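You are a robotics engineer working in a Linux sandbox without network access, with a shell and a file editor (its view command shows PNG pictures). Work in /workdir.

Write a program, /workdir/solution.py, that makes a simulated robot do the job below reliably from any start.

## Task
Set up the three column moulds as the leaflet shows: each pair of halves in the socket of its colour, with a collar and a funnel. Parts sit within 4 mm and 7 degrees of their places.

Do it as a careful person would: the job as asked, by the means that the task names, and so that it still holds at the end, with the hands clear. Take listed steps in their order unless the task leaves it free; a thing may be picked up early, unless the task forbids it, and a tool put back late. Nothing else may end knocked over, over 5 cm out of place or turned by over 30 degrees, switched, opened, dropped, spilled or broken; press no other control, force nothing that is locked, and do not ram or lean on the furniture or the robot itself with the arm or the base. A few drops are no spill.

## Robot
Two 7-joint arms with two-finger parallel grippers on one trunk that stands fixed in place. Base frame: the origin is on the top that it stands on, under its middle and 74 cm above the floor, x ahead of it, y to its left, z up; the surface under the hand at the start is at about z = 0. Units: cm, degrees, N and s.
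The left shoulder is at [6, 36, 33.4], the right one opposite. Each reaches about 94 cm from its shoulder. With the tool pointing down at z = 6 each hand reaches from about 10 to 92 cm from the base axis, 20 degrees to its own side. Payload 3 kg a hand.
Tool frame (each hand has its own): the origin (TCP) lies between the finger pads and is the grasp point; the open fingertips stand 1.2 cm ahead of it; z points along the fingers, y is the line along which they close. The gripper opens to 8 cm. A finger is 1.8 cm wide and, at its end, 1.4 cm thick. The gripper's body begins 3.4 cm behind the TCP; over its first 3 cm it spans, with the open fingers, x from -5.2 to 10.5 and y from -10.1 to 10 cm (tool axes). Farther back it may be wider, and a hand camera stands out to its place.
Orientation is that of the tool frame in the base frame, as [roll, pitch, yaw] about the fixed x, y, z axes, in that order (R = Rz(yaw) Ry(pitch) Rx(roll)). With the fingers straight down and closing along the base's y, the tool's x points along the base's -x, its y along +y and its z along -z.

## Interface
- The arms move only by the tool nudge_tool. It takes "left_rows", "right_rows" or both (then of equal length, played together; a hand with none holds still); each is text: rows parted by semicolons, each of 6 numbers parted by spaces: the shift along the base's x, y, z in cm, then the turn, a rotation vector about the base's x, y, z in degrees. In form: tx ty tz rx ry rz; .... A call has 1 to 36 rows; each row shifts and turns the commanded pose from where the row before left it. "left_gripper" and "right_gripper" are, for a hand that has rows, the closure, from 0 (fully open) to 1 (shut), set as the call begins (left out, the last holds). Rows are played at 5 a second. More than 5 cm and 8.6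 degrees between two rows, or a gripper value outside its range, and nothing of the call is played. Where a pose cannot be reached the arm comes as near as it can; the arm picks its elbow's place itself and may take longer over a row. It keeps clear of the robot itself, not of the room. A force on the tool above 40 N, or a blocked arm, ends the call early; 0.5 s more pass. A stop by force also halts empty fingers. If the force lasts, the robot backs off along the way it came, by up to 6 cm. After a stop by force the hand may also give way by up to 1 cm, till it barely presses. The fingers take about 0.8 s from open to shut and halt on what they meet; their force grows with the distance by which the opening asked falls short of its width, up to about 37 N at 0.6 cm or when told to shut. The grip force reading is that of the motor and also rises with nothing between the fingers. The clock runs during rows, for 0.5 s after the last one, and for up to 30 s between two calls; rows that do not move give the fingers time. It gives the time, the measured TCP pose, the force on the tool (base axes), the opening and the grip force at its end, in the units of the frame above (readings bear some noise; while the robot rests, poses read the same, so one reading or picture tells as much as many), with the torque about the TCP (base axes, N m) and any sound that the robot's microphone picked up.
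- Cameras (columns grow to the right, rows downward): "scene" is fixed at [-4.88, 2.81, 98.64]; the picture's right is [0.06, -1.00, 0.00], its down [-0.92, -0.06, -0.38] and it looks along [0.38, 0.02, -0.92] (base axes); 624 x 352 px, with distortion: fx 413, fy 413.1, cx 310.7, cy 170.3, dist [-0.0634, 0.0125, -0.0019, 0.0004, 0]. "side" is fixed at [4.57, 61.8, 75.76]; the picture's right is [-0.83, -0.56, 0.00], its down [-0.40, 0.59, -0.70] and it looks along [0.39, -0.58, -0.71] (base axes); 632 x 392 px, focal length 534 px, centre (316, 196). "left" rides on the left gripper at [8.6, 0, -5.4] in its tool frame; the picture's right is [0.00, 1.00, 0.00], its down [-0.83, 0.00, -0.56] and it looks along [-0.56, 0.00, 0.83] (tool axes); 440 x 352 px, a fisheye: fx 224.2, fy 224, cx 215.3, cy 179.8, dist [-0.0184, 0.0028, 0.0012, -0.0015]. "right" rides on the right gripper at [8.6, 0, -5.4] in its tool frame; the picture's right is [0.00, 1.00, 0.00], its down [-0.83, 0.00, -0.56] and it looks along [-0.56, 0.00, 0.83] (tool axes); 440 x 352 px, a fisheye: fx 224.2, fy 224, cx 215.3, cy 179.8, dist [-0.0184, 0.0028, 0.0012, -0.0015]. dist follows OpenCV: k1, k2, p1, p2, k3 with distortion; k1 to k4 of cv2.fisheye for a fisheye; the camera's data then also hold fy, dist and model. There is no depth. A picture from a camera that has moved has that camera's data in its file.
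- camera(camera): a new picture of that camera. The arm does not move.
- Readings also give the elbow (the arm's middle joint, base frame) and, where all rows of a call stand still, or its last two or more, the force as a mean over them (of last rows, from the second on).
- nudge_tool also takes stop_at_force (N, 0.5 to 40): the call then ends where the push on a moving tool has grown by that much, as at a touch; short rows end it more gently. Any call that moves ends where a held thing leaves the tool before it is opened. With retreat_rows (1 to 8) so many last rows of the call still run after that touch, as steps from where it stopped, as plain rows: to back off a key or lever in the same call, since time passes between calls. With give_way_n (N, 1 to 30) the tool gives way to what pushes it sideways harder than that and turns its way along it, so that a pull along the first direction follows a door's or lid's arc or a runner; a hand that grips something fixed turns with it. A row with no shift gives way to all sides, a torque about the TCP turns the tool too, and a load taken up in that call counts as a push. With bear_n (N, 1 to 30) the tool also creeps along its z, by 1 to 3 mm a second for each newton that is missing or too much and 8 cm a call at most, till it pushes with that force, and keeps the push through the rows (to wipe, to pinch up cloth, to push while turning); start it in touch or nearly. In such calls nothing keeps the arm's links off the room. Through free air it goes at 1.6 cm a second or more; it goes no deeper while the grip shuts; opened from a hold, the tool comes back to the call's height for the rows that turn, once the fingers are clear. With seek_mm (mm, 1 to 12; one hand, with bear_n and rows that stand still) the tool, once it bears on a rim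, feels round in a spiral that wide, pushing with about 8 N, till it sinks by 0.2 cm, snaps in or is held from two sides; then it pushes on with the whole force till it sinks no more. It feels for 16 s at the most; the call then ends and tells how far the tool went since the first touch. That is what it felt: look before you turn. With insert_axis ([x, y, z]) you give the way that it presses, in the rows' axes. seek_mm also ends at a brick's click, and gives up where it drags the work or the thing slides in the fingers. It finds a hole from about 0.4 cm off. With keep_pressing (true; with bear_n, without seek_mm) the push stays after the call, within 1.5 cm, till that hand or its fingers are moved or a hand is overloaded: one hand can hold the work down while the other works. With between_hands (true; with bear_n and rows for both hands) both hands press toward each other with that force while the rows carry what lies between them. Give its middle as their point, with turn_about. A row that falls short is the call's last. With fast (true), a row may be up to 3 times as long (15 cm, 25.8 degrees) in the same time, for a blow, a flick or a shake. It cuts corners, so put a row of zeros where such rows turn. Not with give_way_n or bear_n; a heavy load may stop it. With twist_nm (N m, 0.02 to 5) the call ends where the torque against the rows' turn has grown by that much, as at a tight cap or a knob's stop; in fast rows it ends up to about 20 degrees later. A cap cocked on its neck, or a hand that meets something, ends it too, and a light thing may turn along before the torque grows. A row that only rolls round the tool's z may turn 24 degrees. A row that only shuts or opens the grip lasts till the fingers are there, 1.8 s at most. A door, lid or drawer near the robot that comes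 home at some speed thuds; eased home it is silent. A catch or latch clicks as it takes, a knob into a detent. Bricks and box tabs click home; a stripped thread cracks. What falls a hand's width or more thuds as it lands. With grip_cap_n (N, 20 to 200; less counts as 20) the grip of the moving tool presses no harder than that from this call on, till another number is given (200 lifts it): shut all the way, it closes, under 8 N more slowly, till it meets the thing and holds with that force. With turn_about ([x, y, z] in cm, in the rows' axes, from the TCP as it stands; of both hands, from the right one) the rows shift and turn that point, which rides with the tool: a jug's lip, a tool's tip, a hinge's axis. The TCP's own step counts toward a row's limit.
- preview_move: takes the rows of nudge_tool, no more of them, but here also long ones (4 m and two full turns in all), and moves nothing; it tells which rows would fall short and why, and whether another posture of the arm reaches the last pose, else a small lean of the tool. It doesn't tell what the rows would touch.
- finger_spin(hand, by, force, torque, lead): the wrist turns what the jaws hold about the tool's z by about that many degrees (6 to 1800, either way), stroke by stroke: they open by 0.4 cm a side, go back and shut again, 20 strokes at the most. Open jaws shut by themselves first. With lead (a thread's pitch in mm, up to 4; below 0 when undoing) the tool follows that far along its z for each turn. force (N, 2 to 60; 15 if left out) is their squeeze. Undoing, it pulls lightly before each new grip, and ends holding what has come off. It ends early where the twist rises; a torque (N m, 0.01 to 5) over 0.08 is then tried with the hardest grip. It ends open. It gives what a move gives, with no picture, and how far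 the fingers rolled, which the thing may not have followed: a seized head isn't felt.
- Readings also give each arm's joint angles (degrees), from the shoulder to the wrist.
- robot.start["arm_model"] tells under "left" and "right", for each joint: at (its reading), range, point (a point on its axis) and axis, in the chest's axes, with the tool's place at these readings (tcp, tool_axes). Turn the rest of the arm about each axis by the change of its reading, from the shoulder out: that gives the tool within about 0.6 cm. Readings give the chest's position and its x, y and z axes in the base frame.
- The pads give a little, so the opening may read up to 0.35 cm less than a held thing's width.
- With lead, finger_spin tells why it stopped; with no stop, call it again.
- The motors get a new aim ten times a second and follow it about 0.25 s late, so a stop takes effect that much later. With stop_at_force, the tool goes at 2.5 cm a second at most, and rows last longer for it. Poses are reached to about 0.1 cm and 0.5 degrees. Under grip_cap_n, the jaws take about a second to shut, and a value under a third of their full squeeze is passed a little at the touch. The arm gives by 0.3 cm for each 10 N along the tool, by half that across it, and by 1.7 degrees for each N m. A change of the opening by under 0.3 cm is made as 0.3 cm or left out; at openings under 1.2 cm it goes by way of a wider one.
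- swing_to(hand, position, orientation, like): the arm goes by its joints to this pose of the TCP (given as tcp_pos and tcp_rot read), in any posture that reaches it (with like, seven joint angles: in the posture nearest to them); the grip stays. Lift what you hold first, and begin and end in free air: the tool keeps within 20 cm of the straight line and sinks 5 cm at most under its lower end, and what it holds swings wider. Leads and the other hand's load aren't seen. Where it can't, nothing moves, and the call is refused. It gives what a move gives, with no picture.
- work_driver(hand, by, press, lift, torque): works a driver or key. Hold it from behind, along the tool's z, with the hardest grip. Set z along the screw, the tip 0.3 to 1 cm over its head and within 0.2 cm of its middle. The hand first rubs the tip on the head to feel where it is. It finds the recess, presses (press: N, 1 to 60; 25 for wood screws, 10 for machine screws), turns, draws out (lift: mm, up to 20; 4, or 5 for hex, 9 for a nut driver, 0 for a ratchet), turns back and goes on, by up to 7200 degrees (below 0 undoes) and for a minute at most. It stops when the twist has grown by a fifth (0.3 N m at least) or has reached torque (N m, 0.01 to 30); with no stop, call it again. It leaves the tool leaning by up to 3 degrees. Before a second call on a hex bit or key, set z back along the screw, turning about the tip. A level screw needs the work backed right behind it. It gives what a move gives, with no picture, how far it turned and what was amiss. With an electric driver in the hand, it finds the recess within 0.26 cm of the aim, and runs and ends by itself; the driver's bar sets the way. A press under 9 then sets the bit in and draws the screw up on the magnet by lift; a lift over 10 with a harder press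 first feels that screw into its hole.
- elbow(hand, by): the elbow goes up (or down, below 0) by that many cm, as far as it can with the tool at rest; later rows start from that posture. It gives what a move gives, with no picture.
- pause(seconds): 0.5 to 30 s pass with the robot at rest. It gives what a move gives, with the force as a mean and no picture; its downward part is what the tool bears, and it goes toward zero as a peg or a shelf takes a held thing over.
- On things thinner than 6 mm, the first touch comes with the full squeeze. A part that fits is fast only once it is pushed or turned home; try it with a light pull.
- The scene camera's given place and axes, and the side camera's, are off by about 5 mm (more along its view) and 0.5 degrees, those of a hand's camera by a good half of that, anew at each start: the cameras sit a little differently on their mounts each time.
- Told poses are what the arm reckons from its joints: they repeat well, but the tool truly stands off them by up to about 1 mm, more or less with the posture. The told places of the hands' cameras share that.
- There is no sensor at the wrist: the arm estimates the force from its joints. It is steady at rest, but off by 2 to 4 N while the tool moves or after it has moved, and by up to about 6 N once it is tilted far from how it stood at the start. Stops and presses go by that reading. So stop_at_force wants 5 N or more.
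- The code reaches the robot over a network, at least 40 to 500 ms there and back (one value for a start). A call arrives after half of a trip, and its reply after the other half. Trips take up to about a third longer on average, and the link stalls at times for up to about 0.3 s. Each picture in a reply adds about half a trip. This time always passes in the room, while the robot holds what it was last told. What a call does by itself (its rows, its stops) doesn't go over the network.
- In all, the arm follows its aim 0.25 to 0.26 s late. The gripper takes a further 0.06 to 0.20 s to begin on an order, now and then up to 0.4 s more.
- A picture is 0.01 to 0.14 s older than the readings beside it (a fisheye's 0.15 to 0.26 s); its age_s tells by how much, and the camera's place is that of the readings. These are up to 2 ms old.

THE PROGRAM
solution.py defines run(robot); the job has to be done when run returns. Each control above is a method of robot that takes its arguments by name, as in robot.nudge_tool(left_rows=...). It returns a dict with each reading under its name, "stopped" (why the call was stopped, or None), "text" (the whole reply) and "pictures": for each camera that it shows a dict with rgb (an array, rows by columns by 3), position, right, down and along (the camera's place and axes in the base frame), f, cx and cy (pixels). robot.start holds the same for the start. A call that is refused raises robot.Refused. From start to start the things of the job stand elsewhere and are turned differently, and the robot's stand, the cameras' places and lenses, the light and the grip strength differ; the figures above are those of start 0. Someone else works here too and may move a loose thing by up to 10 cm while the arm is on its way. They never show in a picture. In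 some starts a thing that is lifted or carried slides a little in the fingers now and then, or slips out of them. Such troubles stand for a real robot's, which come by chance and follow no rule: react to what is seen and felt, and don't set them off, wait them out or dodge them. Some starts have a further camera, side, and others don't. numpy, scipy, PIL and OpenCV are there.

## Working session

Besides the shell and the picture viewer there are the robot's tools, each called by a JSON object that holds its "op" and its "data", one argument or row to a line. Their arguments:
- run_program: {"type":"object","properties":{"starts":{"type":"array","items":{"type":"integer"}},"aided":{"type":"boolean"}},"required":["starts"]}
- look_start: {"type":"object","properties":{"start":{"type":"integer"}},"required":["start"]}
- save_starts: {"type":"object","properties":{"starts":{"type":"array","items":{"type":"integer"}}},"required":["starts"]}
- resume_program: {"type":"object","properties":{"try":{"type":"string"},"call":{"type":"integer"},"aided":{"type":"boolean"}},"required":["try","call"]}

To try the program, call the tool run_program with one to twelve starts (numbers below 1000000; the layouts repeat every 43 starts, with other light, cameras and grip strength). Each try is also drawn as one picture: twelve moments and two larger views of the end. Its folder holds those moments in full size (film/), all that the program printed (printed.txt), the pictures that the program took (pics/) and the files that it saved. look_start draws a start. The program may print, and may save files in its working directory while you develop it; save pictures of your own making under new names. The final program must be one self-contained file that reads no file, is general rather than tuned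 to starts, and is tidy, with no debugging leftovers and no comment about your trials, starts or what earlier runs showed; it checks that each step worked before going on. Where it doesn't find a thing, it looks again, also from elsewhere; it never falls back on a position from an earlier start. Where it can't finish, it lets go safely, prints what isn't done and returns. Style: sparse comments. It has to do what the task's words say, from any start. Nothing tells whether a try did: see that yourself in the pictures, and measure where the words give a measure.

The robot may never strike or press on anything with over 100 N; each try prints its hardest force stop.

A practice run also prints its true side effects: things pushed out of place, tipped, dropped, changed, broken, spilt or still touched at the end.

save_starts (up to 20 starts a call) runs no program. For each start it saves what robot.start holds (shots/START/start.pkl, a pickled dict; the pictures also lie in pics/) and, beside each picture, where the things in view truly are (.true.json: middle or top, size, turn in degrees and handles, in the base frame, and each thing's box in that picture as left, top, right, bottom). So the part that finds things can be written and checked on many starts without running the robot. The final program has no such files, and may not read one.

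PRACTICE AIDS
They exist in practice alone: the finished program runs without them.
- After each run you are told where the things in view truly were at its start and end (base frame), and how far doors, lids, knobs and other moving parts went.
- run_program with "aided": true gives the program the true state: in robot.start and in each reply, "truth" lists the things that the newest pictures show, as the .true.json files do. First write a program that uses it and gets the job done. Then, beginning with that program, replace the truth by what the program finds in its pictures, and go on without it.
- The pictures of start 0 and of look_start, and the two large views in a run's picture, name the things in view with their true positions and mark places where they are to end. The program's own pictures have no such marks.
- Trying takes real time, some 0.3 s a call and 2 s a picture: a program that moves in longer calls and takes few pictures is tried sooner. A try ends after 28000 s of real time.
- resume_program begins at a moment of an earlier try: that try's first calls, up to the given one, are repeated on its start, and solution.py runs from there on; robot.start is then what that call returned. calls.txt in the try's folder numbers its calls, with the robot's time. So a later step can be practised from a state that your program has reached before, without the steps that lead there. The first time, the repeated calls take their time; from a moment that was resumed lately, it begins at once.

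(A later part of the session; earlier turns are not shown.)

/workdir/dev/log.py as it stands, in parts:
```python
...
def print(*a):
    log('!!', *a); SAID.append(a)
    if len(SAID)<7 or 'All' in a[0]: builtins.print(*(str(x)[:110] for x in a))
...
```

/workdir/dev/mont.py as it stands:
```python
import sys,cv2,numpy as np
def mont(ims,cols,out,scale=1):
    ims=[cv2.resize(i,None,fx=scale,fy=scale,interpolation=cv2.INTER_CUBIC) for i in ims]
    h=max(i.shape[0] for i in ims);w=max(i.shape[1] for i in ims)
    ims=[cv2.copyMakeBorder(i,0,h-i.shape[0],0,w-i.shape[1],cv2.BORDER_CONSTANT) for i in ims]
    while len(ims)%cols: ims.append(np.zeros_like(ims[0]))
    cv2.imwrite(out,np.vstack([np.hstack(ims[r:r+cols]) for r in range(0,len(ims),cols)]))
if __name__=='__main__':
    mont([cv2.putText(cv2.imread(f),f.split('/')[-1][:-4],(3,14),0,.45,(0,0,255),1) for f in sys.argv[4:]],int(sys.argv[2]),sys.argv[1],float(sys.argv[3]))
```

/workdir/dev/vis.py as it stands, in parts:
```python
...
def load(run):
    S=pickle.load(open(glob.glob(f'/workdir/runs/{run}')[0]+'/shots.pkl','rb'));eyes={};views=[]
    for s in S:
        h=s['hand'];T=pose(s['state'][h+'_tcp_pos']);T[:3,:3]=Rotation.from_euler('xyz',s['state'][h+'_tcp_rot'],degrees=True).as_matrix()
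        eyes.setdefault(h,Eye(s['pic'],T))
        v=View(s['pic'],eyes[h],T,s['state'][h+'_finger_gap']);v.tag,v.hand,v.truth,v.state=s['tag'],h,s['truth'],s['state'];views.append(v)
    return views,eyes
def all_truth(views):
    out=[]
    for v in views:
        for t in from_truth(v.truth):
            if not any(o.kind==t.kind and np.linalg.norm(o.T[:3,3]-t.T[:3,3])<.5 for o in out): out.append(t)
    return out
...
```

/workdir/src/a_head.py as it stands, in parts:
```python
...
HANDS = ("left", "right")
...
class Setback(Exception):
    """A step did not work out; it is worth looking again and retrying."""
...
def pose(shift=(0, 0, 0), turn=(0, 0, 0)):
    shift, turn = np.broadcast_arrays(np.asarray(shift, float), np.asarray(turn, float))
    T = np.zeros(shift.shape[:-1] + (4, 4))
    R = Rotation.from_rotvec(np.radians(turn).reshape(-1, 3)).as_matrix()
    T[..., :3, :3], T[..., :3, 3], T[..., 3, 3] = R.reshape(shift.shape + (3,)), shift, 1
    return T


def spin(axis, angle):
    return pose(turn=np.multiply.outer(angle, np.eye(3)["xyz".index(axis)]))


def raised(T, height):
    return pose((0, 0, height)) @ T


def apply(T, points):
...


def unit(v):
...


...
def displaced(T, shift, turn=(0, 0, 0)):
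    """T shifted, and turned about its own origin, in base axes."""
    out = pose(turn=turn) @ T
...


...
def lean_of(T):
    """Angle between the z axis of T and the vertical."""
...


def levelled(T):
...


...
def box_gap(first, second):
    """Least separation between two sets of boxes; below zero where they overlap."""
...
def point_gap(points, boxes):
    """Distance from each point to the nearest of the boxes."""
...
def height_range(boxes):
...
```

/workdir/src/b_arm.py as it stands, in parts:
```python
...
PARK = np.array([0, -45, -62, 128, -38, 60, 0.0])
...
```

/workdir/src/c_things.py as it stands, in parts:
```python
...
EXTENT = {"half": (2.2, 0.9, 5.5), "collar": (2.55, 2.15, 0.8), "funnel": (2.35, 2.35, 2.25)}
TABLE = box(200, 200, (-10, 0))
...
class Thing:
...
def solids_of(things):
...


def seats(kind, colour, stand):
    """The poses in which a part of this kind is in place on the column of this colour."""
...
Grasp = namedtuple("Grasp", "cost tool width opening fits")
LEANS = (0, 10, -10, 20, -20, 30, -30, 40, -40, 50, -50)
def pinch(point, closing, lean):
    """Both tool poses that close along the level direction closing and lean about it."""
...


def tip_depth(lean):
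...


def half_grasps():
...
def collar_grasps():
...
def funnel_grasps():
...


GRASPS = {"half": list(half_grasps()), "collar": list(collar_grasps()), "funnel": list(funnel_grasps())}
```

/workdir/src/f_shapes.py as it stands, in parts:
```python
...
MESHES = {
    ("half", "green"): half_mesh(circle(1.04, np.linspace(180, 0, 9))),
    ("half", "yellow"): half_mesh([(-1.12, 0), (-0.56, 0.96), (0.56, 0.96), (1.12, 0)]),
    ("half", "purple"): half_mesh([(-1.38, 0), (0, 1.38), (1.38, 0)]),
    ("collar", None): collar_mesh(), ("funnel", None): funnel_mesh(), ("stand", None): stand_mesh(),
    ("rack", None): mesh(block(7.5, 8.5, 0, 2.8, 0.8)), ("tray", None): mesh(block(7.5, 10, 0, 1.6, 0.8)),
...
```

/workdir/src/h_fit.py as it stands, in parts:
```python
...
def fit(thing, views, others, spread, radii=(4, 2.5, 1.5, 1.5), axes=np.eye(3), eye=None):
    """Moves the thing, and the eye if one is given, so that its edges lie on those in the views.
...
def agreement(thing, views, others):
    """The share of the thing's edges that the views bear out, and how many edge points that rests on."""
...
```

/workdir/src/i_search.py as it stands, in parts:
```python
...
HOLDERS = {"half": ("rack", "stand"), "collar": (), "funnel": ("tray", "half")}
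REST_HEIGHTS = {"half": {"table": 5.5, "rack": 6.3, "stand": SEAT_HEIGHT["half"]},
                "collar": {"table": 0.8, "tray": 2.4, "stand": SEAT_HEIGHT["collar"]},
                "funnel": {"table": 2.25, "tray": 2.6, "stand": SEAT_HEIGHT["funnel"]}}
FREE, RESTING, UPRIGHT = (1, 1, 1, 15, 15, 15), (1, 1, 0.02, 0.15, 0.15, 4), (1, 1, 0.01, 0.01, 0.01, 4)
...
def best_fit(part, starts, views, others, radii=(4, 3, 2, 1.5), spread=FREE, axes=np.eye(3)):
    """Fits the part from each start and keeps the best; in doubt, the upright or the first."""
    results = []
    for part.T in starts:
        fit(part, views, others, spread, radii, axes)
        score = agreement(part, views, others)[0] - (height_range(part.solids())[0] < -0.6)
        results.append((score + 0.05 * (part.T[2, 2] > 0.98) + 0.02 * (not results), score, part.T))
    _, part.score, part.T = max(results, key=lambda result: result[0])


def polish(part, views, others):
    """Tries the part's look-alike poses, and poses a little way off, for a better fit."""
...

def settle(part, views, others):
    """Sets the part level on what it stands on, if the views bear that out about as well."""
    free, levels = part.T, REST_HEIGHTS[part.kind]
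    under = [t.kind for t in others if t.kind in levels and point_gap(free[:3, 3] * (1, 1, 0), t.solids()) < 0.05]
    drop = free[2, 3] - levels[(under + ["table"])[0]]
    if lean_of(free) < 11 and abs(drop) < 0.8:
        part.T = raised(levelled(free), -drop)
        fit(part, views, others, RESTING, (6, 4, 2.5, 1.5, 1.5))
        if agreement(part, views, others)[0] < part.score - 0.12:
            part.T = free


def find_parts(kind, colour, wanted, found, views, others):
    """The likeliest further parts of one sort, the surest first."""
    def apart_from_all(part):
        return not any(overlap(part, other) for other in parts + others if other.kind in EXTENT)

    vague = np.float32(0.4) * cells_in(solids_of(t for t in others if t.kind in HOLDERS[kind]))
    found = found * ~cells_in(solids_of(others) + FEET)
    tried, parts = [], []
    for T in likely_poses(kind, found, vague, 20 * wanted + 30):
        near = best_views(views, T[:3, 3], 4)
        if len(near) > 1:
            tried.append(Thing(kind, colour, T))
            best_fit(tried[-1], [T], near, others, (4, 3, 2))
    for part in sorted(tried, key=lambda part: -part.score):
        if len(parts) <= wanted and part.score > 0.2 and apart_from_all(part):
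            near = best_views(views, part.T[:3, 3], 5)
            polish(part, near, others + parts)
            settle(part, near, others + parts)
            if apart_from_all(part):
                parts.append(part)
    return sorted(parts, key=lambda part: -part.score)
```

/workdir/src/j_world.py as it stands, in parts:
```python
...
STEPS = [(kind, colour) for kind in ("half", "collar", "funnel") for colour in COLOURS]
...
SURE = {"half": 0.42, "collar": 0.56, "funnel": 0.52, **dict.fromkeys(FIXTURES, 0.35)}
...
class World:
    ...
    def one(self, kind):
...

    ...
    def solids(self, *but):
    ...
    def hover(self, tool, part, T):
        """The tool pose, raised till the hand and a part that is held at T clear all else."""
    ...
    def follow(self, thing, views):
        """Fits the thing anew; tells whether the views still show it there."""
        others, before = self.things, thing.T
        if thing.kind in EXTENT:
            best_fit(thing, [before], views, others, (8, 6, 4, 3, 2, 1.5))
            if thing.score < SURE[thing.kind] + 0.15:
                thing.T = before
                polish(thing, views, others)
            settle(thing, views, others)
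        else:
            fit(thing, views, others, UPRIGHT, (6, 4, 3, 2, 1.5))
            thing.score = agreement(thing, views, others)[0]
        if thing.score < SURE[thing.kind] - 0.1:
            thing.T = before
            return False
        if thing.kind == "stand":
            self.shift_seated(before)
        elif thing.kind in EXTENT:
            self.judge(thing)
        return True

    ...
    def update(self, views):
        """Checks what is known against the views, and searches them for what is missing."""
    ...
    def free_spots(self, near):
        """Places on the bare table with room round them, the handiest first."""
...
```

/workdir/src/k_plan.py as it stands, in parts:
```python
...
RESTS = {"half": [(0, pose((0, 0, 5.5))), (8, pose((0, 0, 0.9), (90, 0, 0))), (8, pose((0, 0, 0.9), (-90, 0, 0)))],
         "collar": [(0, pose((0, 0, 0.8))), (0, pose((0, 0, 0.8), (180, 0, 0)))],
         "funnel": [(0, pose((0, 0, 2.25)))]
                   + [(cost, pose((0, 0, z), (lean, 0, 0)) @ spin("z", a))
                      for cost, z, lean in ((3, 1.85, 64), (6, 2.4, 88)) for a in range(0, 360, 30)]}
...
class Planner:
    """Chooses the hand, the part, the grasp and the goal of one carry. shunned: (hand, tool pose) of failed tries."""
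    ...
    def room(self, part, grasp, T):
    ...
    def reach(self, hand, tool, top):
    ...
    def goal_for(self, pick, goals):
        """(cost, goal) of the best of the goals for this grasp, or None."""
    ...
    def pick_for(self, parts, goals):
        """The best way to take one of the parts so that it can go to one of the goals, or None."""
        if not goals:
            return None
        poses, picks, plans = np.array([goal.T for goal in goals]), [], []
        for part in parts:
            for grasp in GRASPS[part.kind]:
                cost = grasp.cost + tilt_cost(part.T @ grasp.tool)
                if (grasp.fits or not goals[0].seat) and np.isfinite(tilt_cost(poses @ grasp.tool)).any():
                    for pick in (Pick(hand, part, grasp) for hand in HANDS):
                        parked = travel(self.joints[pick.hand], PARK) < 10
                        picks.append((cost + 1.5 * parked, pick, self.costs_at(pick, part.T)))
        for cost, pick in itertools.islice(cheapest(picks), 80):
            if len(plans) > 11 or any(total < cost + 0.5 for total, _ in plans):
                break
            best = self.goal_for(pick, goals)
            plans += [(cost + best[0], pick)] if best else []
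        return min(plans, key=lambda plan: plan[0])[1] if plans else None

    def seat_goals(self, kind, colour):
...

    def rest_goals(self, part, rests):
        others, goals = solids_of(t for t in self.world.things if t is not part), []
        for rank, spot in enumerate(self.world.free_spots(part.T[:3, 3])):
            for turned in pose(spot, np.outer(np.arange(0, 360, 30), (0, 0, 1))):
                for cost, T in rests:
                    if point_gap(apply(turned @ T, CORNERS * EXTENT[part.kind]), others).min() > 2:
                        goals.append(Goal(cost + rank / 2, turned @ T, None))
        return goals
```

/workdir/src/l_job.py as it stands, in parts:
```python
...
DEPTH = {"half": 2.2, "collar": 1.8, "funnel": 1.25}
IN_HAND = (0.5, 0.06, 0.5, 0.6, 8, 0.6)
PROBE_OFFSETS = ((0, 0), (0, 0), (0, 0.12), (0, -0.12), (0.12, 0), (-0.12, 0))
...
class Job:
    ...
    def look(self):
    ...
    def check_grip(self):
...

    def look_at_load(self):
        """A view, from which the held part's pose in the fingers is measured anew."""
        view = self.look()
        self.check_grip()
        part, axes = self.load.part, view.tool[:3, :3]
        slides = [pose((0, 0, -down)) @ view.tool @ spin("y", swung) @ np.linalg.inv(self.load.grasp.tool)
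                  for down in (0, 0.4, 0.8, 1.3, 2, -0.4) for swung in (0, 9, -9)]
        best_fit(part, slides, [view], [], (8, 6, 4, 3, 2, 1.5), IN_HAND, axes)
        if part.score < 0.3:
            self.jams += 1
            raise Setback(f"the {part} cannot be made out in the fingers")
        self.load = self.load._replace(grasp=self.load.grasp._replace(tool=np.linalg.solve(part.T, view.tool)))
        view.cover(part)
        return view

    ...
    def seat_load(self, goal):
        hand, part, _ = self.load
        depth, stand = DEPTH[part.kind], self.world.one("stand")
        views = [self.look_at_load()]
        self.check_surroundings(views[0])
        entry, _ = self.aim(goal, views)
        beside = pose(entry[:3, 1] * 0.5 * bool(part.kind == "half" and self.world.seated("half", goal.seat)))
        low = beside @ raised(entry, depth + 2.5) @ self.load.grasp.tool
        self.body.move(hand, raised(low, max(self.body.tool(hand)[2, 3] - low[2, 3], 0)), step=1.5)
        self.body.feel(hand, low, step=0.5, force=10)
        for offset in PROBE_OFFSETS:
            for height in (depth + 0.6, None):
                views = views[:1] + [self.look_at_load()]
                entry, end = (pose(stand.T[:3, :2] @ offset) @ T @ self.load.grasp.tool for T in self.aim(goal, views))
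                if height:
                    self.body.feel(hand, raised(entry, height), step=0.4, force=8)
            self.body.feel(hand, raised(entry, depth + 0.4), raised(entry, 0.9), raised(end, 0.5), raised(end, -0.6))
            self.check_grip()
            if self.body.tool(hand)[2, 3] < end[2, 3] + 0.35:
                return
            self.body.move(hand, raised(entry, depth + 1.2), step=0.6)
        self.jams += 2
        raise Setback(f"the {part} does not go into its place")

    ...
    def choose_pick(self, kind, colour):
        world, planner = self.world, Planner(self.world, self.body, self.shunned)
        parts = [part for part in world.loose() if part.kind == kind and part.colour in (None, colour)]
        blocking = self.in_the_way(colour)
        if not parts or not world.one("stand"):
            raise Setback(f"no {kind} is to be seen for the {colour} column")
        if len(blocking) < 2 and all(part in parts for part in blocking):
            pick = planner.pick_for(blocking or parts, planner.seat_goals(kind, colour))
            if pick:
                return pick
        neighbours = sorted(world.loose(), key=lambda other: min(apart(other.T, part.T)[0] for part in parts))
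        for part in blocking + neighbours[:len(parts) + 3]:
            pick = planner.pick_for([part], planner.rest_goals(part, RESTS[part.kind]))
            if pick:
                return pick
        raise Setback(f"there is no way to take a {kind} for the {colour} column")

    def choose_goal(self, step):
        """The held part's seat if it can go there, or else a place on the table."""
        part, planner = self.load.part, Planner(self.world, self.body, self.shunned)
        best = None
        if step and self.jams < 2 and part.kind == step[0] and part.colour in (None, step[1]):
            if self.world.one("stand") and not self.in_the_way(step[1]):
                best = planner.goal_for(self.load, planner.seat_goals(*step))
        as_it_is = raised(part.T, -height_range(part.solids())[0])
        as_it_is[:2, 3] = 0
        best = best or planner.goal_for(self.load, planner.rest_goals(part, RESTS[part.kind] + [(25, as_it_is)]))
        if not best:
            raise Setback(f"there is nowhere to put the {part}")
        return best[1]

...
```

```bash
cd /workdir && grep -n -E "^(PICK|GOAL|!!|UPDATE|END)" runs/013_start12/log.txt | cut -c1-200 | head -90
```

```text
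23:UPDATE 16 views 40s missing {} hints [] 
40:PICK ('half', 'green') right green half [27.49 23.92  6.3 ] yaw -90.0 tilt 0.0 s0.69  w 4.0 at [0.   0.2  5.05] lean 0.0 0.0 0.3s
50:GOAL green [19.36 -1.97  6.7 ] tilt 0.0 lean 0.0 0.1s
71:PICK ('half', 'green') right green half [21.89 31.09  6.3 ] yaw -89.4 tilt 0.0 s0.53  w 4.0 at [0.   0.55 5.19] lean 10.0 10.0 1.4s
81:GOAL green [19.48 -0.19  6.69] tilt 0.0 lean 10.0 0.0s
105:PICK ('half', 'yellow') right yellow half [21.91 23.9   6.3 ] yaw 90.5 tilt 0.0 s0.60  w 4.0 at [0.   0.2  5.05] lean 0.0 0.0 0.6s
115:GOAL yellow [27.99 -0.89  6.68] tilt 0.0 lean 0.0 0.1s
136:PICK ('half', 'yellow') right yellow half [21.87 18.89  5.51] yaw 5.4 tilt 0.0 s0.65  w 4.0 at [0.   0.2  5.05] lean 0.0 0.0 0.8s
146:GOAL yellow [27.81 -2.71  6.68] tilt 0.0 lean 3.0 0.0s
170:PICK ('half', 'purple') right purple half [33.07 23.93  6.3 ] yaw 90.0 tilt 0.0 s0.66  w 4.0 at [0.   0.2  5.05] lean 0.0 0.0 0.8s
180:GOAL purple [36.3  -3.43  6.68] tilt 0.0 lean 0.0 0.0s
201:PICK ('half', 'purple') right purple half [27.48 31.13  6.3 ] yaw 89.9 tilt 0.0 s0.63  w 4.4 at [0.   0.55 3.2 ] lean 0.0 0.0 0.8s
211:GOAL purple [36.43 -1.65  6.69] tilt 0.0 lean 1.0 0.0s
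225:!! Setback: the purple half cannot be made out in the fingers
238:UPDATE 3 views 1s missing {} hints [] 
256:GOAL purple [36.47 -1.65  6.69] tilt 0.0 lean 1.0 0.0s
270:!! Setback: the purple half cannot be made out in the fingers
283:UPDATE 3 views 1s missing {} hints [] 
301:GOAL None [32.  12.   5.5] tilt 0.0 lean 1.0 0.2s
309:PICK ('half', 'purple') right purple half [32.02 12.03  5.49] yaw -89.8 tilt 0.1 s0.56  w 4.4 at [0.   0.55 3.2 ] lean 0.0 0.0 0.8s
319:GOAL purple [36.46 -1.65  6.69] tilt 0.0 lean 1.0 0.0s
343:PICK ('collar', 'green') left collar [ 28.26 -21.14   2.4 ] yaw -97.7 tilt 0.0 s0.64  w 4.3 at [0.  0.  1.1] lean 0.0 0.0 2.0s
347:PICK ('collar', 'green') left collar [ 21.74 -20.26   2.4 ] yaw -97.8 tilt 0.0 s0.68  w 4.3 at [0.  0.  1.1] lean 0.0 0.0 1.2s
357:GOAL green [19.44 -1.12 11.19] tilt 0.0 lean 0.0 0.0s
384:PICK ('collar', 'yellow') left collar [ 38.85 -19.67   1.75] yaw 101.2 tilt 23.5 s0.71  w 5.1 at [0.   0.   1.24] lean 10.0 14.0 0.8s
394:GOAL yellow [27.87 -1.84 11.19] tilt 0.0 lean 9.0 0.0s
421:PICK ('collar', 'purple') left funnel [ 27.28 -28.42   2.59] yaw -3.7 tilt 0.0 s0.61  w 4.65 at [0.  0.  1.7] lean 10.0 10.0 3.2s
425:!! Setback: the funnel is not where it was
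437:UPDATE 3 views 2s missing {} hints [] 
454:PICK ('collar', 'purple') left collar [ 28.16 -21.03   2.4 ] yaw -97.6 tilt 0.0 s0.68  w 4.3 at [0.  0.  1.1] lean 0.0 0.0 0.3s
464:GOAL purple [36.37 -2.58 11.19] tilt 0.0 lean 1.0 0.0s
491:PICK ('funnel', 'green') left funnel [ 33.75 -29.13   2.6 ] yaw 0.5 tilt 0.0 s0.65  w 4.65 at [0.  0.  1.7] lean 0.0 0.0 0.3s
501:GOAL green [19.46 -1.07 13.2 ] tilt 0.0 lean 1.0 0.2s
528:PICK ('funnel', 'yellow') left funnel [ 27.16 -28.48   2.11] yaw -3.4 tilt 5.3 s0.65  w 4.65 at [0.  0.  1.7] lean 0.0 5.0 0.6s
538:GOAL yellow [27.87 -1.79 13.2 ] tilt 0.0 lean 1.0 0.0s
565:!! Setback: there is no way to take a funnel for the purple column
576:UPDATE 3 views 1s missing {} hints [] 
593:!! Setback: there is no way to take a funnel for the purple column
603:UPDATE 3 views 1s missing {} hints [] 
620:!! Setback: there is no way to take a funnel for the purple column
630:UPDATE 3 views 1s missing {} hints [] 
647:!! Setback: there is no way to take a funnel for the purple column
657:UPDATE 3 views 1s missing {} hints [] 
674:!! Setback: there is no way to take a funnel for the purple column
685:UPDATE 3 views 1s missing {} hints [] 
702:!! Setback: there is no way to take a funnel for the purple column
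712:UPDATE 3 views 1s missing {} hints [] 
729:!! Setback: there is no way to take a funnel for the purple column
739:UPDATE 3 views 1s missing {} hints [] 
756:!! Setback: there is no way to take a funnel for the purple column
766:UPDATE 3 views 1s missing {} hints [] 
783:!! Setback: there is no way to take a funnel for the purple column
793:UPDATE 3 views 1s missing {} hints [] 
810:!! Setback: there is no way to take a funnel for the purple column
820:UPDATE 3 views 1s missing {} hints [] 
837:!! Setback: there is no way to take a funnel for the purple column
847:UPDATE 3 views 1s missing {} hints [] 
864:!! Setback: there is no way to take a funnel for the purple column
875:UPDATE 3 views 1s missing {} hints [] 
892:!! Not done: the purple column's funnel
893:END real 1075
```

View /workdir/runs/013_start12/film.png

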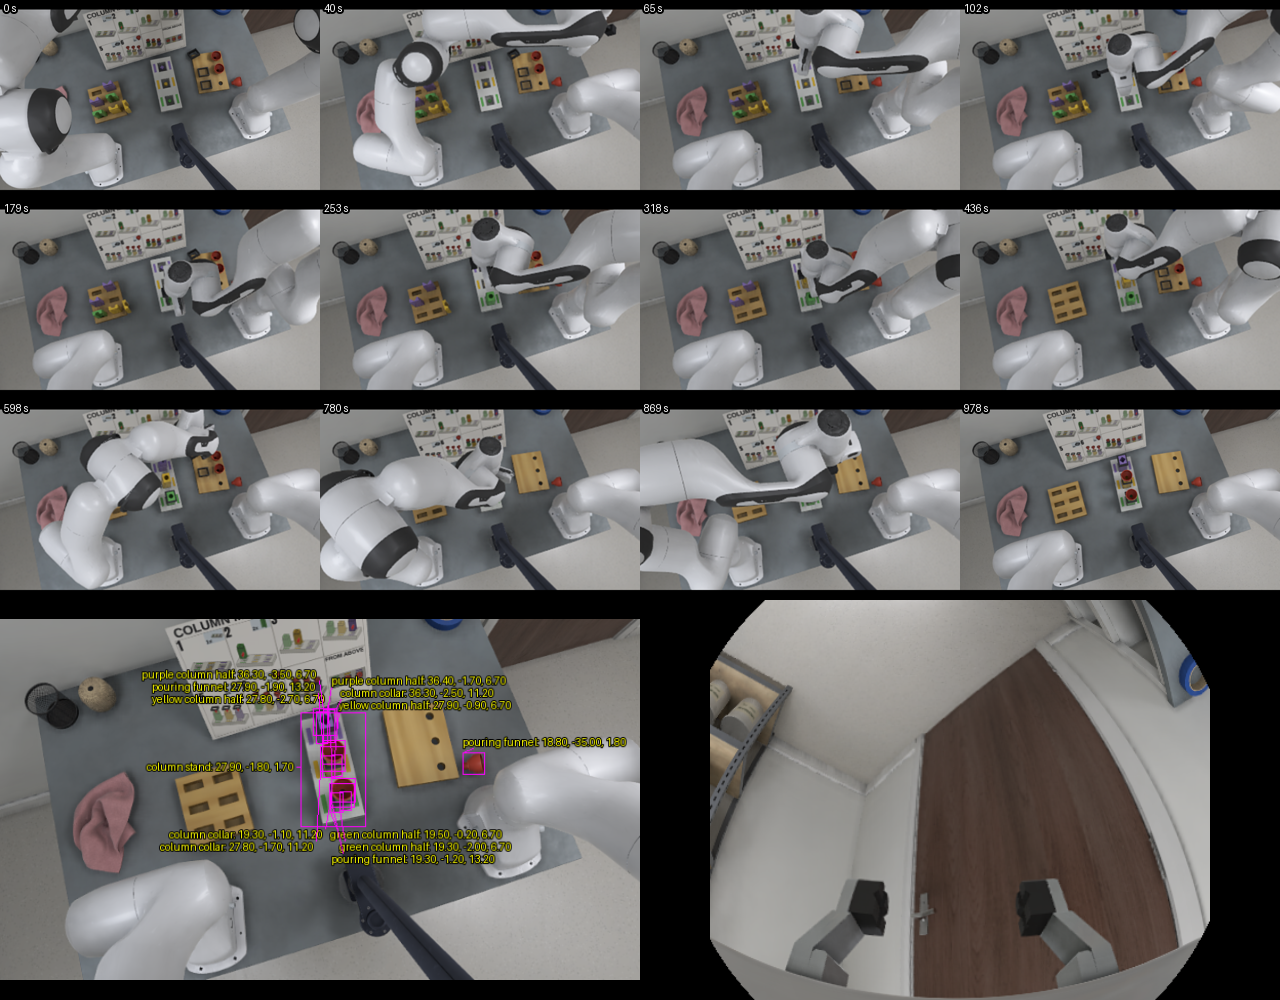

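```bash
cd /workdir && sed -n 23,39p runs/013_start12/log.txt; sed -n 343,356p runs/013_start12/log.txt | cut -c1-200;  sed -n 421,463p runs/013_start12/log.txt | cut -c1-200; sed -n 875,892p runs/013_start12/log.txt
```

```text
UPDATE 16 views 40s missing {} hints [] 
      stand [27.9 -1.8  0. ] yaw -4.9 tilt 0.0 s0.87 
      leaflet [54.06  3.23  0.  ] yaw -89.2 tilt 0.0 s0.72 
      tray [ 27.68 -24.62  -0.  ] yaw 82.2 tilt 0.0 s0.75 
      rack [27.51 27.54 -0.  ] yaw 90.1 tilt 0.0 s0.63 
      green half [27.49 23.92  6.3 ] yaw -90.0 tilt 0.0 s0.69 
      green half [21.89 31.09  6.3 ] yaw -89.4 tilt 0.0 s0.53 
      yellow half [21.87 18.89  5.51] yaw 5.4 tilt 0.0 s0.65 
      yellow half [21.91 23.9   6.3 ] yaw 90.5 tilt 0.0 s0.60 
      purple half [33.07 23.93  6.3 ] yaw 90.0 tilt 0.0 s0.66 
      purple half [27.48 31.13  6.3 ] yaw 89.9 tilt 0.0 s0.63 
      collar [ 21.66 -20.17   2.4 ] yaw -97.9 tilt 0.0 s0.70 
      collar [ 28.18 -21.05   2.4 ] yaw -97.6 tilt 0.0 s0.69 
      collar [ 38.82 -19.66   1.69] yaw 101.2 tilt 24.1 s0.65 
      funnel [ 18.76 -34.97   1.74] yaw -105.9 tilt 61.2 s0.78 
      funnel [ 33.75 -29.19   2.6 ] yaw 2.9 tilt 0.0 s0.63 
      funnel [ 27.28 -28.42   2.59] yaw -3.7 tilt 0.0 s0.61 
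PICK ('collar', 'green') left collar [ 28.26 -21.14   2.4 ] yaw -97.7 tilt 0.0 s0.64  w 4.3 at [0.  0.  1.1] lean 0.0 0.0 2.0s
  grip 5.2 [28.3, -21.1, 17.1] F[0.2, 0.6, -0.1] gap 5.22 margin 61  0.1
  shot 84 pick_up<work t549.0 left [28.3, -21.1, 17.1] gap 5.22
    follow 1  collar [ 28.39 -21.11   0.81] yaw -97.6 tilt 3.6 s0.63  ERR [ 0.19 -0.11 -1.59] y0.4 true tilt 0
PICK ('collar', 'green') left collar [ 21.74 -20.26   2.4 ] yaw -97.8 tilt 0.0 s0.68  w 4.3 at [0.  0.  1.1] lean 0.0 0.0 1.2s
  grip 5.2 [21.8, -20.3, 17.08] F[0.2, -0.7, 0.8] gap 5.22 margin 54  0.1
  shot 85 pick_up<work t554.7 left [21.79, -20.3, 17.09] gap 5.22
    follow 1  collar [ 21.68 -20.19   2.4 ] yaw -98.0 tilt 0.0 s0.64  ERR [ 0.08  0.01 -0.  ] y-0.0 true tilt 0
  shot 86 pick_up<work t557.8 left [21.65, -20.13, 5.46] gap 5.22
    follow 2  collar [ 21.67 -20.2    2.4 ] yaw -97.9 tilt 0.0 s0.71  ERR [ 0.07 -0.   -0.  ] y0.1 true tilt 0
  feel [21.72, -20.27, 3.56] F[-0.9, 0.6, 0.7] gap 5.22 margin 56  left [-0.05  0.07 -0.06]
  grip 0 [21.72, -20.26, 3.56] F[-0.8, 0.6, 0.7] gap 4.25 margin 56  29.4
  shot 87 look_at_load<g t565.4 left [21.69, -20.21, 17.06] gap 4.25
    held collar [ 21.71 -20.27  15.83] yaw -97.9 tilt 0.5 s0.73  grasp [-0.05 -0.02  1.23] ERR [ 0.01 -0.17 -0.07] y0.1 true tilt 0
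PICK ('collar', 'purple') left funnel [ 27.28 -28.42   2.59] yaw -3.7 tilt 0.0 s0.61  w 4.65 at [0.  0.  1.7] lean 10.0 10.0 3.2s
  grip 5.7 [27.23, -28.43, 18.82] F[0.3, 1.6, 1.0] gap 5.74 margin 64  0.0
  shot 101 pick_up<work t638.3 left [27.23, -28.43, 18.83] gap 5.74
    follow 1 FAILED funnel [ 27.28 -28.42   2.59] yaw -3.7 tilt 0.0 s-0.36  ERR [ 0.08 -0.02 -0.01] y0.0 true tilt 0
!! Setback: the funnel is not where it was
  grip 8 [30.22, -28.48, 29.97] F[-0.5, -0.6, 0.2] gap 7.99 margin 54  0.0
  shot 102 scan<survey t643.3 left [30.21, -28.48, 29.97] gap 7.99
  shot 103 scan<survey t648.0 left [25.67, -25.86, 30.0] gap 7.99
  shot 104 scan<survey t657.4 left [25.66, -31.06, 29.96] gap 7.99
    follow 3  tray [ 27.67 -24.61  -0.  ] yaw 82.3 tilt 0.0 s0.86  ERR [-0.03 -0.01  0.  ] y0.3 true tilt 0
    track 2  collar [27.79 -1.65 11.19] yaw -4.6 tilt 0.0 s0.65 yellow [  0.59 127.22] ERR [-0.01  0.05 -0.01] y0.4 true tilt 0
    track 2  purple half [36.31 -3.46  6.7 ] yaw 175.5 tilt 0.1 s0.77 purple [  0.61 118.75] ERR [ 0.01  0.04 -0.  ] y0.5 true tilt 0
    follow 3  funnel [ 27.16 -28.48   2.11] yaw -3.4 tilt 5.3 s0.65  ERR [-0.04 -0.08 -0.49] y0.0 true tilt 0
    follow 3  funnel [ 33.75 -29.13   2.6 ] yaw 0.5 tilt 0.0 s0.65  ERR [ 0.05  0.17 -0.  ] y0.0 true tilt 0
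    follow 3  funnel [ 18.77 -34.96   1.74] yaw -105.4 tilt 61.6 s0.81  ERR [-0.03  0.04 -0.06] y0.0 true tilt 61
    follow 3  collar [ 28.16 -21.03   2.4 ] yaw -97.6 tilt 0.0 s0.68  ERR [-0.04 -0.03 -0.  ] y0.4 true tilt 0
UPDATE 3 views 2s missing {} hints [] 
      stand [27.9  -1.86 -0.01] yaw -4.9 tilt 0.0 s0.94 
      leaflet [54.06  3.23  0.  ] yaw -89.2 tilt 0.0 s0.72 
      tray [ 27.67 -24.61  -0.  ] yaw 82.3 tilt 0.0 s0.86 
      rack [27.51 27.54 -0.  ] yaw 90.1 tilt 0.0 s0.63 
      collar [ 28.16 -21.03   2.4 ] yaw -97.6 tilt 0.0 s0.68 
      funnel [ 18.77 -34.96   1.74] yaw -105.4 tilt 61.6 s0.81 
      funnel [ 33.75 -29.13   2.6 ] yaw 0.5 tilt 0.0 s0.65 
      funnel [ 27.16 -28.48   2.11] yaw -3.4 tilt 5.3 s0.65 
      green half [19.3  -2.02  6.69] yaw 175.3 tilt 0.1 s0.77 green
      green half [19.45 -0.34  6.7 ] yaw -4.9 tilt 0.1 s0.74 green
      yellow half [27.92 -0.97  6.7 ] yaw -4.7 tilt 0.1 s0.57 yellow
      yellow half [27.8  -2.66  6.64] yaw 174.5 tilt 2.0 s0.78 yellow
      purple half [36.31 -3.46  6.7 ] yaw 175.5 tilt 0.1 s0.77 purple
      purple half [36.38 -1.96  6.64] yaw -4.7 tilt 2.4 s0.76 purple
      collar [19.37 -1.15 11.2 ] yaw 174.9 tilt 0.0 s0.72 green
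      collar [27.79 -1.65 11.19] yaw -4.6 tilt 0.0 s0.65 yellow
PICK ('collar', 'purple') left collar [ 28.16 -21.03   2.4 ] yaw -97.6 tilt 0.0 s0.68  w 4.3 at [0.  0.  1.1] lean 0.0 0.0 0.3s
  grip 5.2 [28.09, -21.01, 17.07] F[0.5, 0.8, -0.6] gap 5.22 margin 13  0.1
  shot 105 pick_up<work t665.4 left [28.09, -21.01, 17.07] gap 5.22
    follow 1  collar [ 28.18 -21.04   2.4 ] yaw -97.6 tilt 0.0 s0.76  ERR [-0.02 -0.04 -0.  ] y0.4 true tilt 0
  shot 106 pick_up<work t669.1 left [28.22, -21.06, 5.42] gap 5.22
    follow 2  collar [ 28.16 -21.03   2.39] yaw -97.7 tilt 0.0 s0.77  ERR [-0.04 -0.03 -0.01] y0.3 true tilt 0
  feel [28.19, -21.03, 3.55] F[0.7, 1.2, 1.4] gap 5.22 margin 20  left [-0.03 -0.   -0.06]
  grip 0 [28.13, -21.01, 3.46] F[0.1, 0.6, 1.2] gap 4.25 margin 19  29.0
  shot 107 look_at_load<g t676.8 left [28.15, -20.95, 17.05] gap 4.25
    held collar [ 28.15 -20.75  15.81] yaw -97.4 tilt 0.9 s0.64  grasp [0.18 0.02 1.24] ERR [ 0.05  0.25 -0.19] y0.6 true tilt 0
UPDATE 3 views 1s missing {} hints [] 
      stand [27.89 -1.82 -0.02] yaw -4.9 tilt 0.0 s0.92 
      leaflet [54.06  3.23  0.  ] yaw -89.2 tilt 0.0 s0.72 
      tray [ 27.71 -24.62  -0.01] yaw 82.3 tilt 0.0 s0.89 
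      rack [27.51 27.54 -0.  ] yaw 90.1 tilt 0.0 s0.63 
      funnel [ 18.74 -35.04   1.74] yaw -105.0 tilt 59.0 s0.80 
      green half [19.34 -2.03  6.68] yaw 175.3 tilt 0.1 s0.77 green
      green half [19.45 -0.35  6.68] yaw -4.9 tilt 0.2 s0.74 green
      yellow half [27.92 -0.86  6.69] yaw -4.7 tilt 0.1 s0.57 yellow
      yellow half [27.82 -2.58  6.63] yaw 174.6 tilt 2.0 s0.78 yellow
      purple half [36.3  -3.4   6.68] yaw 175.4 tilt 0.2 s0.77 purple
      purple half [36.42 -1.81  6.63] yaw -4.8 tilt 2.3 s0.76 purple
      collar [19.36 -1.11 11.19] yaw 174.9 tilt 0.0 s0.72 green
      collar [27.78 -1.61 11.18] yaw -4.6 tilt 0.0 s0.65 yellow
      collar [36.34 -2.53 11.2 ] yaw 175.1 tilt 0.0 s0.55 purple
      funnel [19.41 -1.31 13.18] yaw -4.7 tilt 0.0 s0.59 green
      funnel [27.92 -1.8  12.86] yaw -15.9 tilt 1.2 s0.61 yellow
!! Not done: the purple column's funnel
```

```bash
cd /workdir && python - <<'EOF'
import re
p='src/i_search.py'; s=open(p).read()
s=s.replace('''    results = []
    for part.T in starts:
        fit(part, views, others, spread, radii, axes)
        score = agreement(part, views, others)[0] - (height_range(part.solids())[0] < -0.6)
''','''    results = []
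    firm = [TABLE] + solids_of(t for t in others if t.kind not in (*EXTENT, *HOLDERS[part.kind]))
    for part.T in starts:
        fit(part, views, others, spread, radii, axes)
        score = agreement(part, views, others)[0] - (box_gap(part.solids(), firm) < -0.6)
''')
a=s.index('def settle('); b=s.index('def find_parts(')
s=s[:a]+'''def settle(part, views, others, *earlier):
    """Sets the part level on what it stands on, if the views bear that out about as well as its free pose."""
    levels, results = REST_HEIGHTS[part.kind], [(part.score - 0.12, part.score, part.T)]
    for T in (part.T, *earlier):
        under = [t.kind for t in others if t.kind in levels and point_gap(T[:3, 3] * (1, 1, 0), t.solids()) < 0.05]
        drop = T[2, 3] - levels[(under + ["table"])[0]]
        if lean_of(T) < 11 and abs(drop) < 0.8:
            part.T = raised(levelled(T), -drop)
            fit(part, views, others, RESTING, (6, 4, 2.5, 1.5, 1.5))
            results.append((agreement(part, views, others)[0],) * 2 + (part.T,))
    _, part.score, part.T = max(results, key=lambda result: result[0])


'''+s[b:]
open(p,'w').write(s)
p='src/j_world.py'; s=open(p).read()
s=s.replace('''            best_fit(thing, [before], views, others, (8, 6, 4, 3, 2, 1.5))
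            if thing.score < SURE[thing.kind] + 0.15:
                thing.T = before
                polish(thing, views, others)
            settle(thing, views, others)
''','''            best_fit(thing, [before], views, others, (5, 3.5, 2.5, 1.5, 1.5))
            settle(thing, views, others, before)
            if thing.score < SURE[thing.kind] + 0.1:
                kept, thing.T = (thing.score, thing.T), before
                polish(thing, views, others)
                settle(thing, views, others)
                if thing.score < kept[0] + 0.08:
                    thing.score, thing.T = kept
''')
open(p,'w').write(s)
EOF
cat > tmp/p1.py <<'EOF'
import sys; sys.path.insert(0,'dev')
from vis import *
views,eyes=load('013_start12')
truth=all_truth(views[:16]);st=[t for t in truth if t.kind=='stand'][0]
for h in eyes:
    vs=[v for v in views[:16] if v.hand==h]
    fit(st,vs,[],UPRIGHT,(8,6,4,3,2,1.5,1.5),eye=eyes[h])
w=World(); w.overview=views[:16]; w.update(views[:16])
for t in w.things: print(t,t.T[:3,3],t.T[:3,2],round(t.score,2))
pickle.dump([(t.kind,t.colour,t.T) for t in w.things],open('tmp/w12.pkl','wb'))
for i,pos in ((84,(28.2,-21)),(101,(27.2,-28.4))):
    p=min(w.things,key=lambda t:np.linalg.norm(t.T[:2,3]-pos)+9*(t.kind not in EXTENT)); T=p.T
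    print(w.follow(p,[views[i]]),p.T[:3,3],lean_of(p.T),p.score); p.T=T
EOF
python tmp/p1.py
```

```text
stand [27.91 -1.8  -0.  ] [ 0. -0.  1.] 0.87
leaflet [53.99  3.28  0.  ] [0. 0. 1.] 0.67
tray [ 27.68 -24.62   0.  ] [0. 0. 1.] 0.74
rack [27.5  27.53 -0.  ] [-0. -0.  1.] 0.63
green half [27.49 23.93  6.3 ] [-0. -0.  1.] 0.69
green half [21.89 31.11  6.3 ] [0. 0. 1.] 0.53
yellow half [21.88 18.91  5.51] [ 0. -0.  1.] 0.65
yellow half [21.9  23.91  6.3 ] [-0.  0.  1.] 0.61
purple half [33.09 23.92  6.3 ] [-0.  0.  1.] 0.67
purple half [27.49 31.13  6.3 ] [-0.  0.  1.] 0.64
collar [ 21.66 -20.15   2.4 ] [-0. -0.  1.] 0.72
collar [ 28.17 -21.05   2.4 ] [ 0. -0.  1.] 0.71
collar [ 38.81 -19.68   1.69] [0.38 0.16 0.91] 0.66
funnel [ 18.75 -34.96   1.77] [-0.19 -0.85  0.48] 0.79
funnel [ 33.73 -29.22   2.6 ] [ 0. -0.  1.] 0.61
funnel [ 27.22 -28.42   2.59] [-0. -0.  1.] 0.55
True [ 28.23 -21.05   2.4 ] 0.0073154913755010065 0.6476863638613956
True [ 27.32 -28.34   2.6 ] 0.009504411328327312 0.4549101063325314
```

```bash
cd /workdir && ls shots/12 shots/12/pics; python - <<'EOF'
import json,glob,numpy as np
for S in range(43):
    seen={}
    for f in glob.glob(f'shots/{S}/**/*.true.json',recursive=True):
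        d=json.load(open(f)); d=d if isinstance(d,list) else d.get('things',d)
        for t in d:
            seen[(t['name'],tuple(np.round(t['centre'],0)))]=t
    out=[]
    for t in seen.values():
        n=t['name'];c=t['centre']
        if 'funnel' in n and 'holder' not in n and (t['tilt']>2 or abs(c[2]-2.6)>.15): out.append(f"F{c} t{t['tilt']} y{t['yaw']}")
        if 'half' in n and (t['tilt']>2 or abs(c[2]-6.3)>.15): out.append(f"H{c} t{t['tilt']} y{t['yaw']}")
        if 'collar' in n and (t['tilt']>2 or abs(c[2]-2.4)>.15): out.append(f"C{c} t{t['tilt']} y{t['yaw']}")
    n=sum(1 for t in seen.values() if any(k in t['name'] for k in('half','collar','pouring')))
    print(S,n,'; '.join(out))
EOF
```

```text
shots/12:
pics
start.pkl

shots/12/pics:
000_left.json
000_left.png
000_left.true.json
000_right.json
000_right.png
000_right.true.json
000_scene.json
000_scene.png
000_scene.true.json
000_side.json
000_side.png
000_side.true.json
0 12 
1 12 
2 12 C[22.8, -24.2, 2.2] t26 y-152.0
3 12 C[22.8, -15.6, 2.1] t33 y-178.0; F[40.6, -27.7, 2.3] t0 y17.0
4 12 F[26.4, -30.3, 1.8] t64 y-12.0; F[43.5, -27.9, 2.3] t0 y84.0
5 12 F[25.3, -40.2, 1.7] t61 y83.0
6 12 
7 12 
8 12 
9 12 
10 12 
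11 12 
12 12 F[18.8, -35.0, 1.8] t61 y-179.0; H[21.9, 18.9, 5.5] t0 y5.0; C[38.8, -19.7, 1.8] t23 y-79.0
13 12 
14 12 H[36.1, 40.5, 5.5] t0 y-54.0
15 12 C[17.5, -11.8, 1.9] t34 y-90.0; F[20.8, -25.1, 1.8] t64 y-31.0
16 12 F[35.6, -27.7, 2.3] t0 y7.0
17 12 
18 12 
19 12 F[22.1, -34.0, 1.7] t63 y-177.0; H[37.2, 26.3, 5.5] t0 y86.0
20 12 F[18.3, -32.7, 2.3] t0 y-159.0
21 12 
22 12 
23 12 H[24.8, 31.1, 5.5] t0 y176.0; F[37.9, -37.9, 2.3] t0 y160.0
24 12 H[42.0, 23.9, 5.5] t0 y89.0
25 12 F[28.0, -37.2, 2.3] t10 y82.0
26 12 F[23.5, -30.2, 1.8] t64 y-44.0
27 12 
28 12 H[24.8, 19.0, 5.5] t0 y1.0
29 12 
30 12 
31 12 
32 12 F[19.3, -29.9, 1.8] t63 y160.0
33 12 F[26.4, -32.4, 2.3] t0 y144.0; H[42.1, 22.0, 5.5] t0 y90.0
34 12 F[41.9, -25.1, 1.8] t61 y35.0
35 12 C[33.6, -16.8, 1.9] t21 y-162.0
36 12 H[33.1, 36.1, 5.5] t0 y180.0
37 12 
38 12 H[26.4, 31.2, 5.5] t0 y-179.0
39 12 F[26.7, -37.5, 2.3] t0 y-9.0; C[44.3, -25.6, 2.1] t30 y-6.0
40 12 
41 12 
42 12 F[18.7, -27.9, 2.3] t0 y163.0; H[18.2, 24.8, 5.5] t0 y148.0; F[35.8, -27.9, 2.3] t0 y-36.0
```

```bash
cd /workdir && python - <<'EOF'
p='src/c_things.py'; s=open(p).read()
s=s.replace('''GRASPS = {"half": list(half_grasps()), "collar": list(collar_grasps()), "funnel": list(funnel_grasps())}
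''','''def lengthwise_grasps(T):
    """Grasps of a funnel that lies at T, between its rim and its spout or flank."""
    heading = np.degrees(np.arctan2(T[1, 2], T[0, 2]))
    for turn in (0, 16, -16, 32, -32, 56, -56):
        closing = spin("z", heading + turn)[:3, 0] @ T[:3, :3]
        out = unit(closing * (1, 1, 0))
        rim, other = 2.35 * out + (0, 0, 2.25), -0.68 * out - (0, 0, 2.25) if abs(turn) < 45 else -1.85 * out - (0, 0, 0.2)
        width = (rim - other) @ closing
        middle = apply(T, (rim + other)[None] / 2)[0]
        for lean in LEANS[:9]:
            for tool in pinch((*middle[:2], max(middle[2], tip_depth(lean) + 0.22)), heading + turn, lean):
                yield Grasp(7 + abs(lean) / 12, np.linalg.solve(T, tool), width, width + 0.5, False)


GRASPS = {"half": list(half_grasps()), "collar": list(collar_grasps()), "funnel": list(funnel_grasps())}


def grasps_of(part):
    lying = part.kind == "funnel" and lean_of(part.T) > 45
    return GRASPS[part.kind] + list(lengthwise_grasps(part.T) if lying else ())
''')
open(p,'w').write(s)
p='src/k_plan.py'; s=open(p).read()
s=s.replace("for grasp in GRASPS[part.kind]:","for grasp in grasps_of(part):")
s=s.replace('''    def rest_goals(self, part, rests):
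        others, goals = solids_of(t for t in self.world.things if t is not part), []
''','''    def rest_goals(self, part, T):
        """Places on the table for the part, in its own ways of resting or else turned as it lay at T."""
        others, goals = solids_of(t for t in self.world.things if t is not part), []
        as_it_lay = displaced(T, (*-T[:2, 3], -lowest_point(part, T)))
        rests = RESTS[part.kind] + [(12, as_it_lay)]
''')
open(p,'w').write(s)
p='src/f_shapes.py'; s=open(p).read()
s+='''

def lowest_point(part, T):
    return apply(T, MESHES[part.kind, part.colour].quads)[..., 2].min()
'''
open(p,'w').write(s)
p='src/l_job.py'; s=open(p).read()
s=s.replace("planner.rest_goals(part, RESTS[part.kind]))","planner.rest_goals(part, part.T))")
s=s.replace('''        as_it_is = raised(part.T, -height_range(part.solids())[0])
        as_it_is[:2, 3] = 0
        best = best or planner.goal_for(self.load, planner.rest_goals(part, RESTS[part.kind] + [(25, as_it_is)]))
''','''        best = best or planner.goal_for(self.load, planner.rest_goals(part, self.origin))
''')
s=s.replace('''    def look_at_load(self):
        """A view, from which the held part's pose in the fingers is measured anew."""
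        view = self.look()
        self.check_grip()
        part, axes = self.load.part, view.tool[:3, :3]
        slides = [pose((0, 0, -down)) @ view.tool @ spin("y", swung) @ np.linalg.inv(self.load.grasp.tool)
                  for down in (0, 0.4, 0.8, 1.3, 2, -0.4) for swung in (0, 9, -9)]
        best_fit(part, slides, [view], [], (8, 6, 4, 3, 2, 1.5), IN_HAND, axes)
        if part.score < 0.3:
            self.jams += 1
            raise Setback(f"the {part} cannot be made out in the fingers")
        self.load = self.load._replace(grasp=self.load.grasp._replace(tool=np.linalg.solve(part.T, view.tool)))
''','''    def look_at_load(self, needed=True):
        """A view, from which the held part's pose in the fingers is measured anew."""
        view = self.look()
        self.check_grip()
        _, part, grasp = self.load
        slides = [raised(view.tool, -down) @ spin("y", swung) @ np.linalg.inv(grasp.tool)
                  for down in (0, 0.4, 0.8, 1.3, 2, -0.4) for swung in (0, 9, -9)]
        best_fit(part, slides, [view], self.world.things, (8, 6, 4, 3, 2, 1.5), IN_HAND[grasp.fits], view.tool[:3, :3])
        if part.score < 0.3:
            part.T = slides[0]
            if needed:
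                self.jams += 1
                raise Setback(f"the {part} cannot be made out in the fingers")
        self.load = self.load._replace(grasp=grasp._replace(tool=np.linalg.solve(part.T, view.tool)))
''')
s=s.replace("IN_HAND = (0.5, 0.06, 0.5, 0.6, 8, 0.6)","# How far a part may shift and turn in the fingers, in a grasp that is fit for seating it and in one that is not.\nIN_HAND = {True: (0.5, 0.06, 0.5, 0.6, 8, 0.6), False: (0.5, 0.2, 0.5, 8, 8, 8)}")
s=s.replace("views = views[:1] + [self.look_at_load()]","views = views[:1] + [self.look_at_load(needed=False)]")
open(p,'w').write(s)
EOF
cat > tmp/p2.py <<'EOF'
import sys; sys.path.insert(0,'dev')
from vis import *
views,eyes=load('013_start12')
w=World(); w.overview=views[:16]
w.things=[Thing(*a) for a in pickle.load(open('tmp/w12.pkl','rb'))]
st=w.one('stand'); f=[t for t in w.things if t.kind=='funnel'][0]
w.things=w.things[:4]+[f]
for k,c in STEPS[:-1]:
    for T in seats(k,c,st)[:1+(k=='half')]:
        t=Thing(k,c if k=='half' else None,T); t.seat=c; w.things.append(t)
class B:
    def joints(s,h): return PARK
P=Planner(w,B(),[])
t=time.time();print(P.pick_for([f],P.seat_goals('funnel','purple')),time.time()-t)
G=P.rest_goals(f,f.T);print(len(G),w.free_spots(f.T[:3,3]))
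t=time.time();pk=P.pick_for([f],G);print(pk,time.time()-t)
for g in list(lengthwise_grasps(f.T))[::2]:
    tool=f.T@g.tool
    print(tool[:3,3],tool[:3,1],tool[:3,2],round(g.width,2),P.room(f,g,f.T),[P.reach(h,tool,w.hover(tool,f,f.T)) for h in HANDS]) if np.isfinite(P.room(f,g,f.T)) else 0
EOF
python tmp/p2.py
```

```text
None 0.2119290828704834
1614 [array([ 30., -44.,   0.]), array([ 40., -44.,   0.]), array([ 22., -46.,   0.]), array([28., 12.,  0.]), array([ 44., -38.,   0.]), array([ 28., -12.,   0.])]
Pick(hand='left', part=<vis.Thing object at 0x7fdfb1e90f30>, grasp=Grasp(cost=8.666666666666666, tool=array([[-0.08,  0.26,  0.96,  0.08],
       [ 0.52,  0.83, -0.18,  0.24],
       [-0.85,  0.49, -0.21,  1.02],
       [ 0.  ,  0.  ,  0.  ,  1.  ]]), width=np.float64(4.861675812447214), opening=np.float64(5.361675812447214), fits=False)) 1.353442668914795
[ 18.05 -35.05   1.71] [-0.7  -0.71  0.  ] [ 0.35 -0.35 -0.87] 5.37 2.535727698572943 [inf, inf]
[ 18.77 -35.92   2.2 ] [ 0.68 -0.73 -0.  ] [-0. -0. -1.] 4.86 0 [inf, inf]
[ 18.77 -35.92   2.2 ] [ 0.68 -0.73 -0.  ] [ 0.13  0.12 -0.98] 4.86 0 [inf, inf]
[ 18.77 -35.92   2.2 ] [ 0.68 -0.73 -0.  ] [-0.13 -0.12 -0.98] 4.86 0 [inf, inf]
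[ 18.77 -35.92   2.2 ] [ 0.68 -0.73 -0.  ] [ 0.25  0.23 -0.94] 4.86 0 [inf, inf]
[ 18.77 -35.92   2.2 ] [ 0.68 -0.73 -0.  ] [-0.25 -0.23 -0.94] 4.86 2.0840406223598533 [np.float64(12.208602047081264), inf]
[ 18.77 -35.92   2.2 ] [ 0.68 -0.73 -0.  ] [ 0.36  0.34 -0.87] 4.86 0 [inf, inf]
[ 18.77 -35.92   2.2 ] [ 0.68 -0.73 -0.  ] [ 0.47  0.44 -0.77] 4.86 0 [inf, inf]
[ 18.31 -35.82   2.2 ] [-0.93 -0.36 -0.  ] [-0.  0. -1.] 4.86 0 [inf, inf]
[ 18.31 -35.82   2.2 ] [-0.93 -0.36 -0.  ] [ 0.06 -0.16 -0.98] 4.86 0 [inf, inf]
[ 18.31 -35.82   2.2 ] [-0.93 -0.36 -0.  ] [-0.06  0.16 -0.98] 4.86 0 [inf, inf]
[ 18.31 -35.82   2.2 ] [-0.93 -0.36 -0.  ] [ 0.12 -0.32 -0.94] 4.86 0 [inf, inf]
[ 18.31 -35.82   2.2 ] [-0.93 -0.36 -0.  ] [-0.12  0.32 -0.94] 4.86 0 [inf, inf]
[ 18.31 -35.82   2.2 ] [-0.93 -0.36 -0.  ] [ 0.18 -0.47 -0.87] 4.86 0 [inf, inf]
[ 18.31 -35.82   2.2 ] [-0.93 -0.36 -0.  ] [-0.18  0.47 -0.87] 4.86 3.1440207025970435 [inf, inf]
[ 18.31 -35.82   2.2 ] [-0.93 -0.36 -0.  ] [ 0.23 -0.6  -0.77] 4.86 1.5008277787142748 [inf, inf]
```

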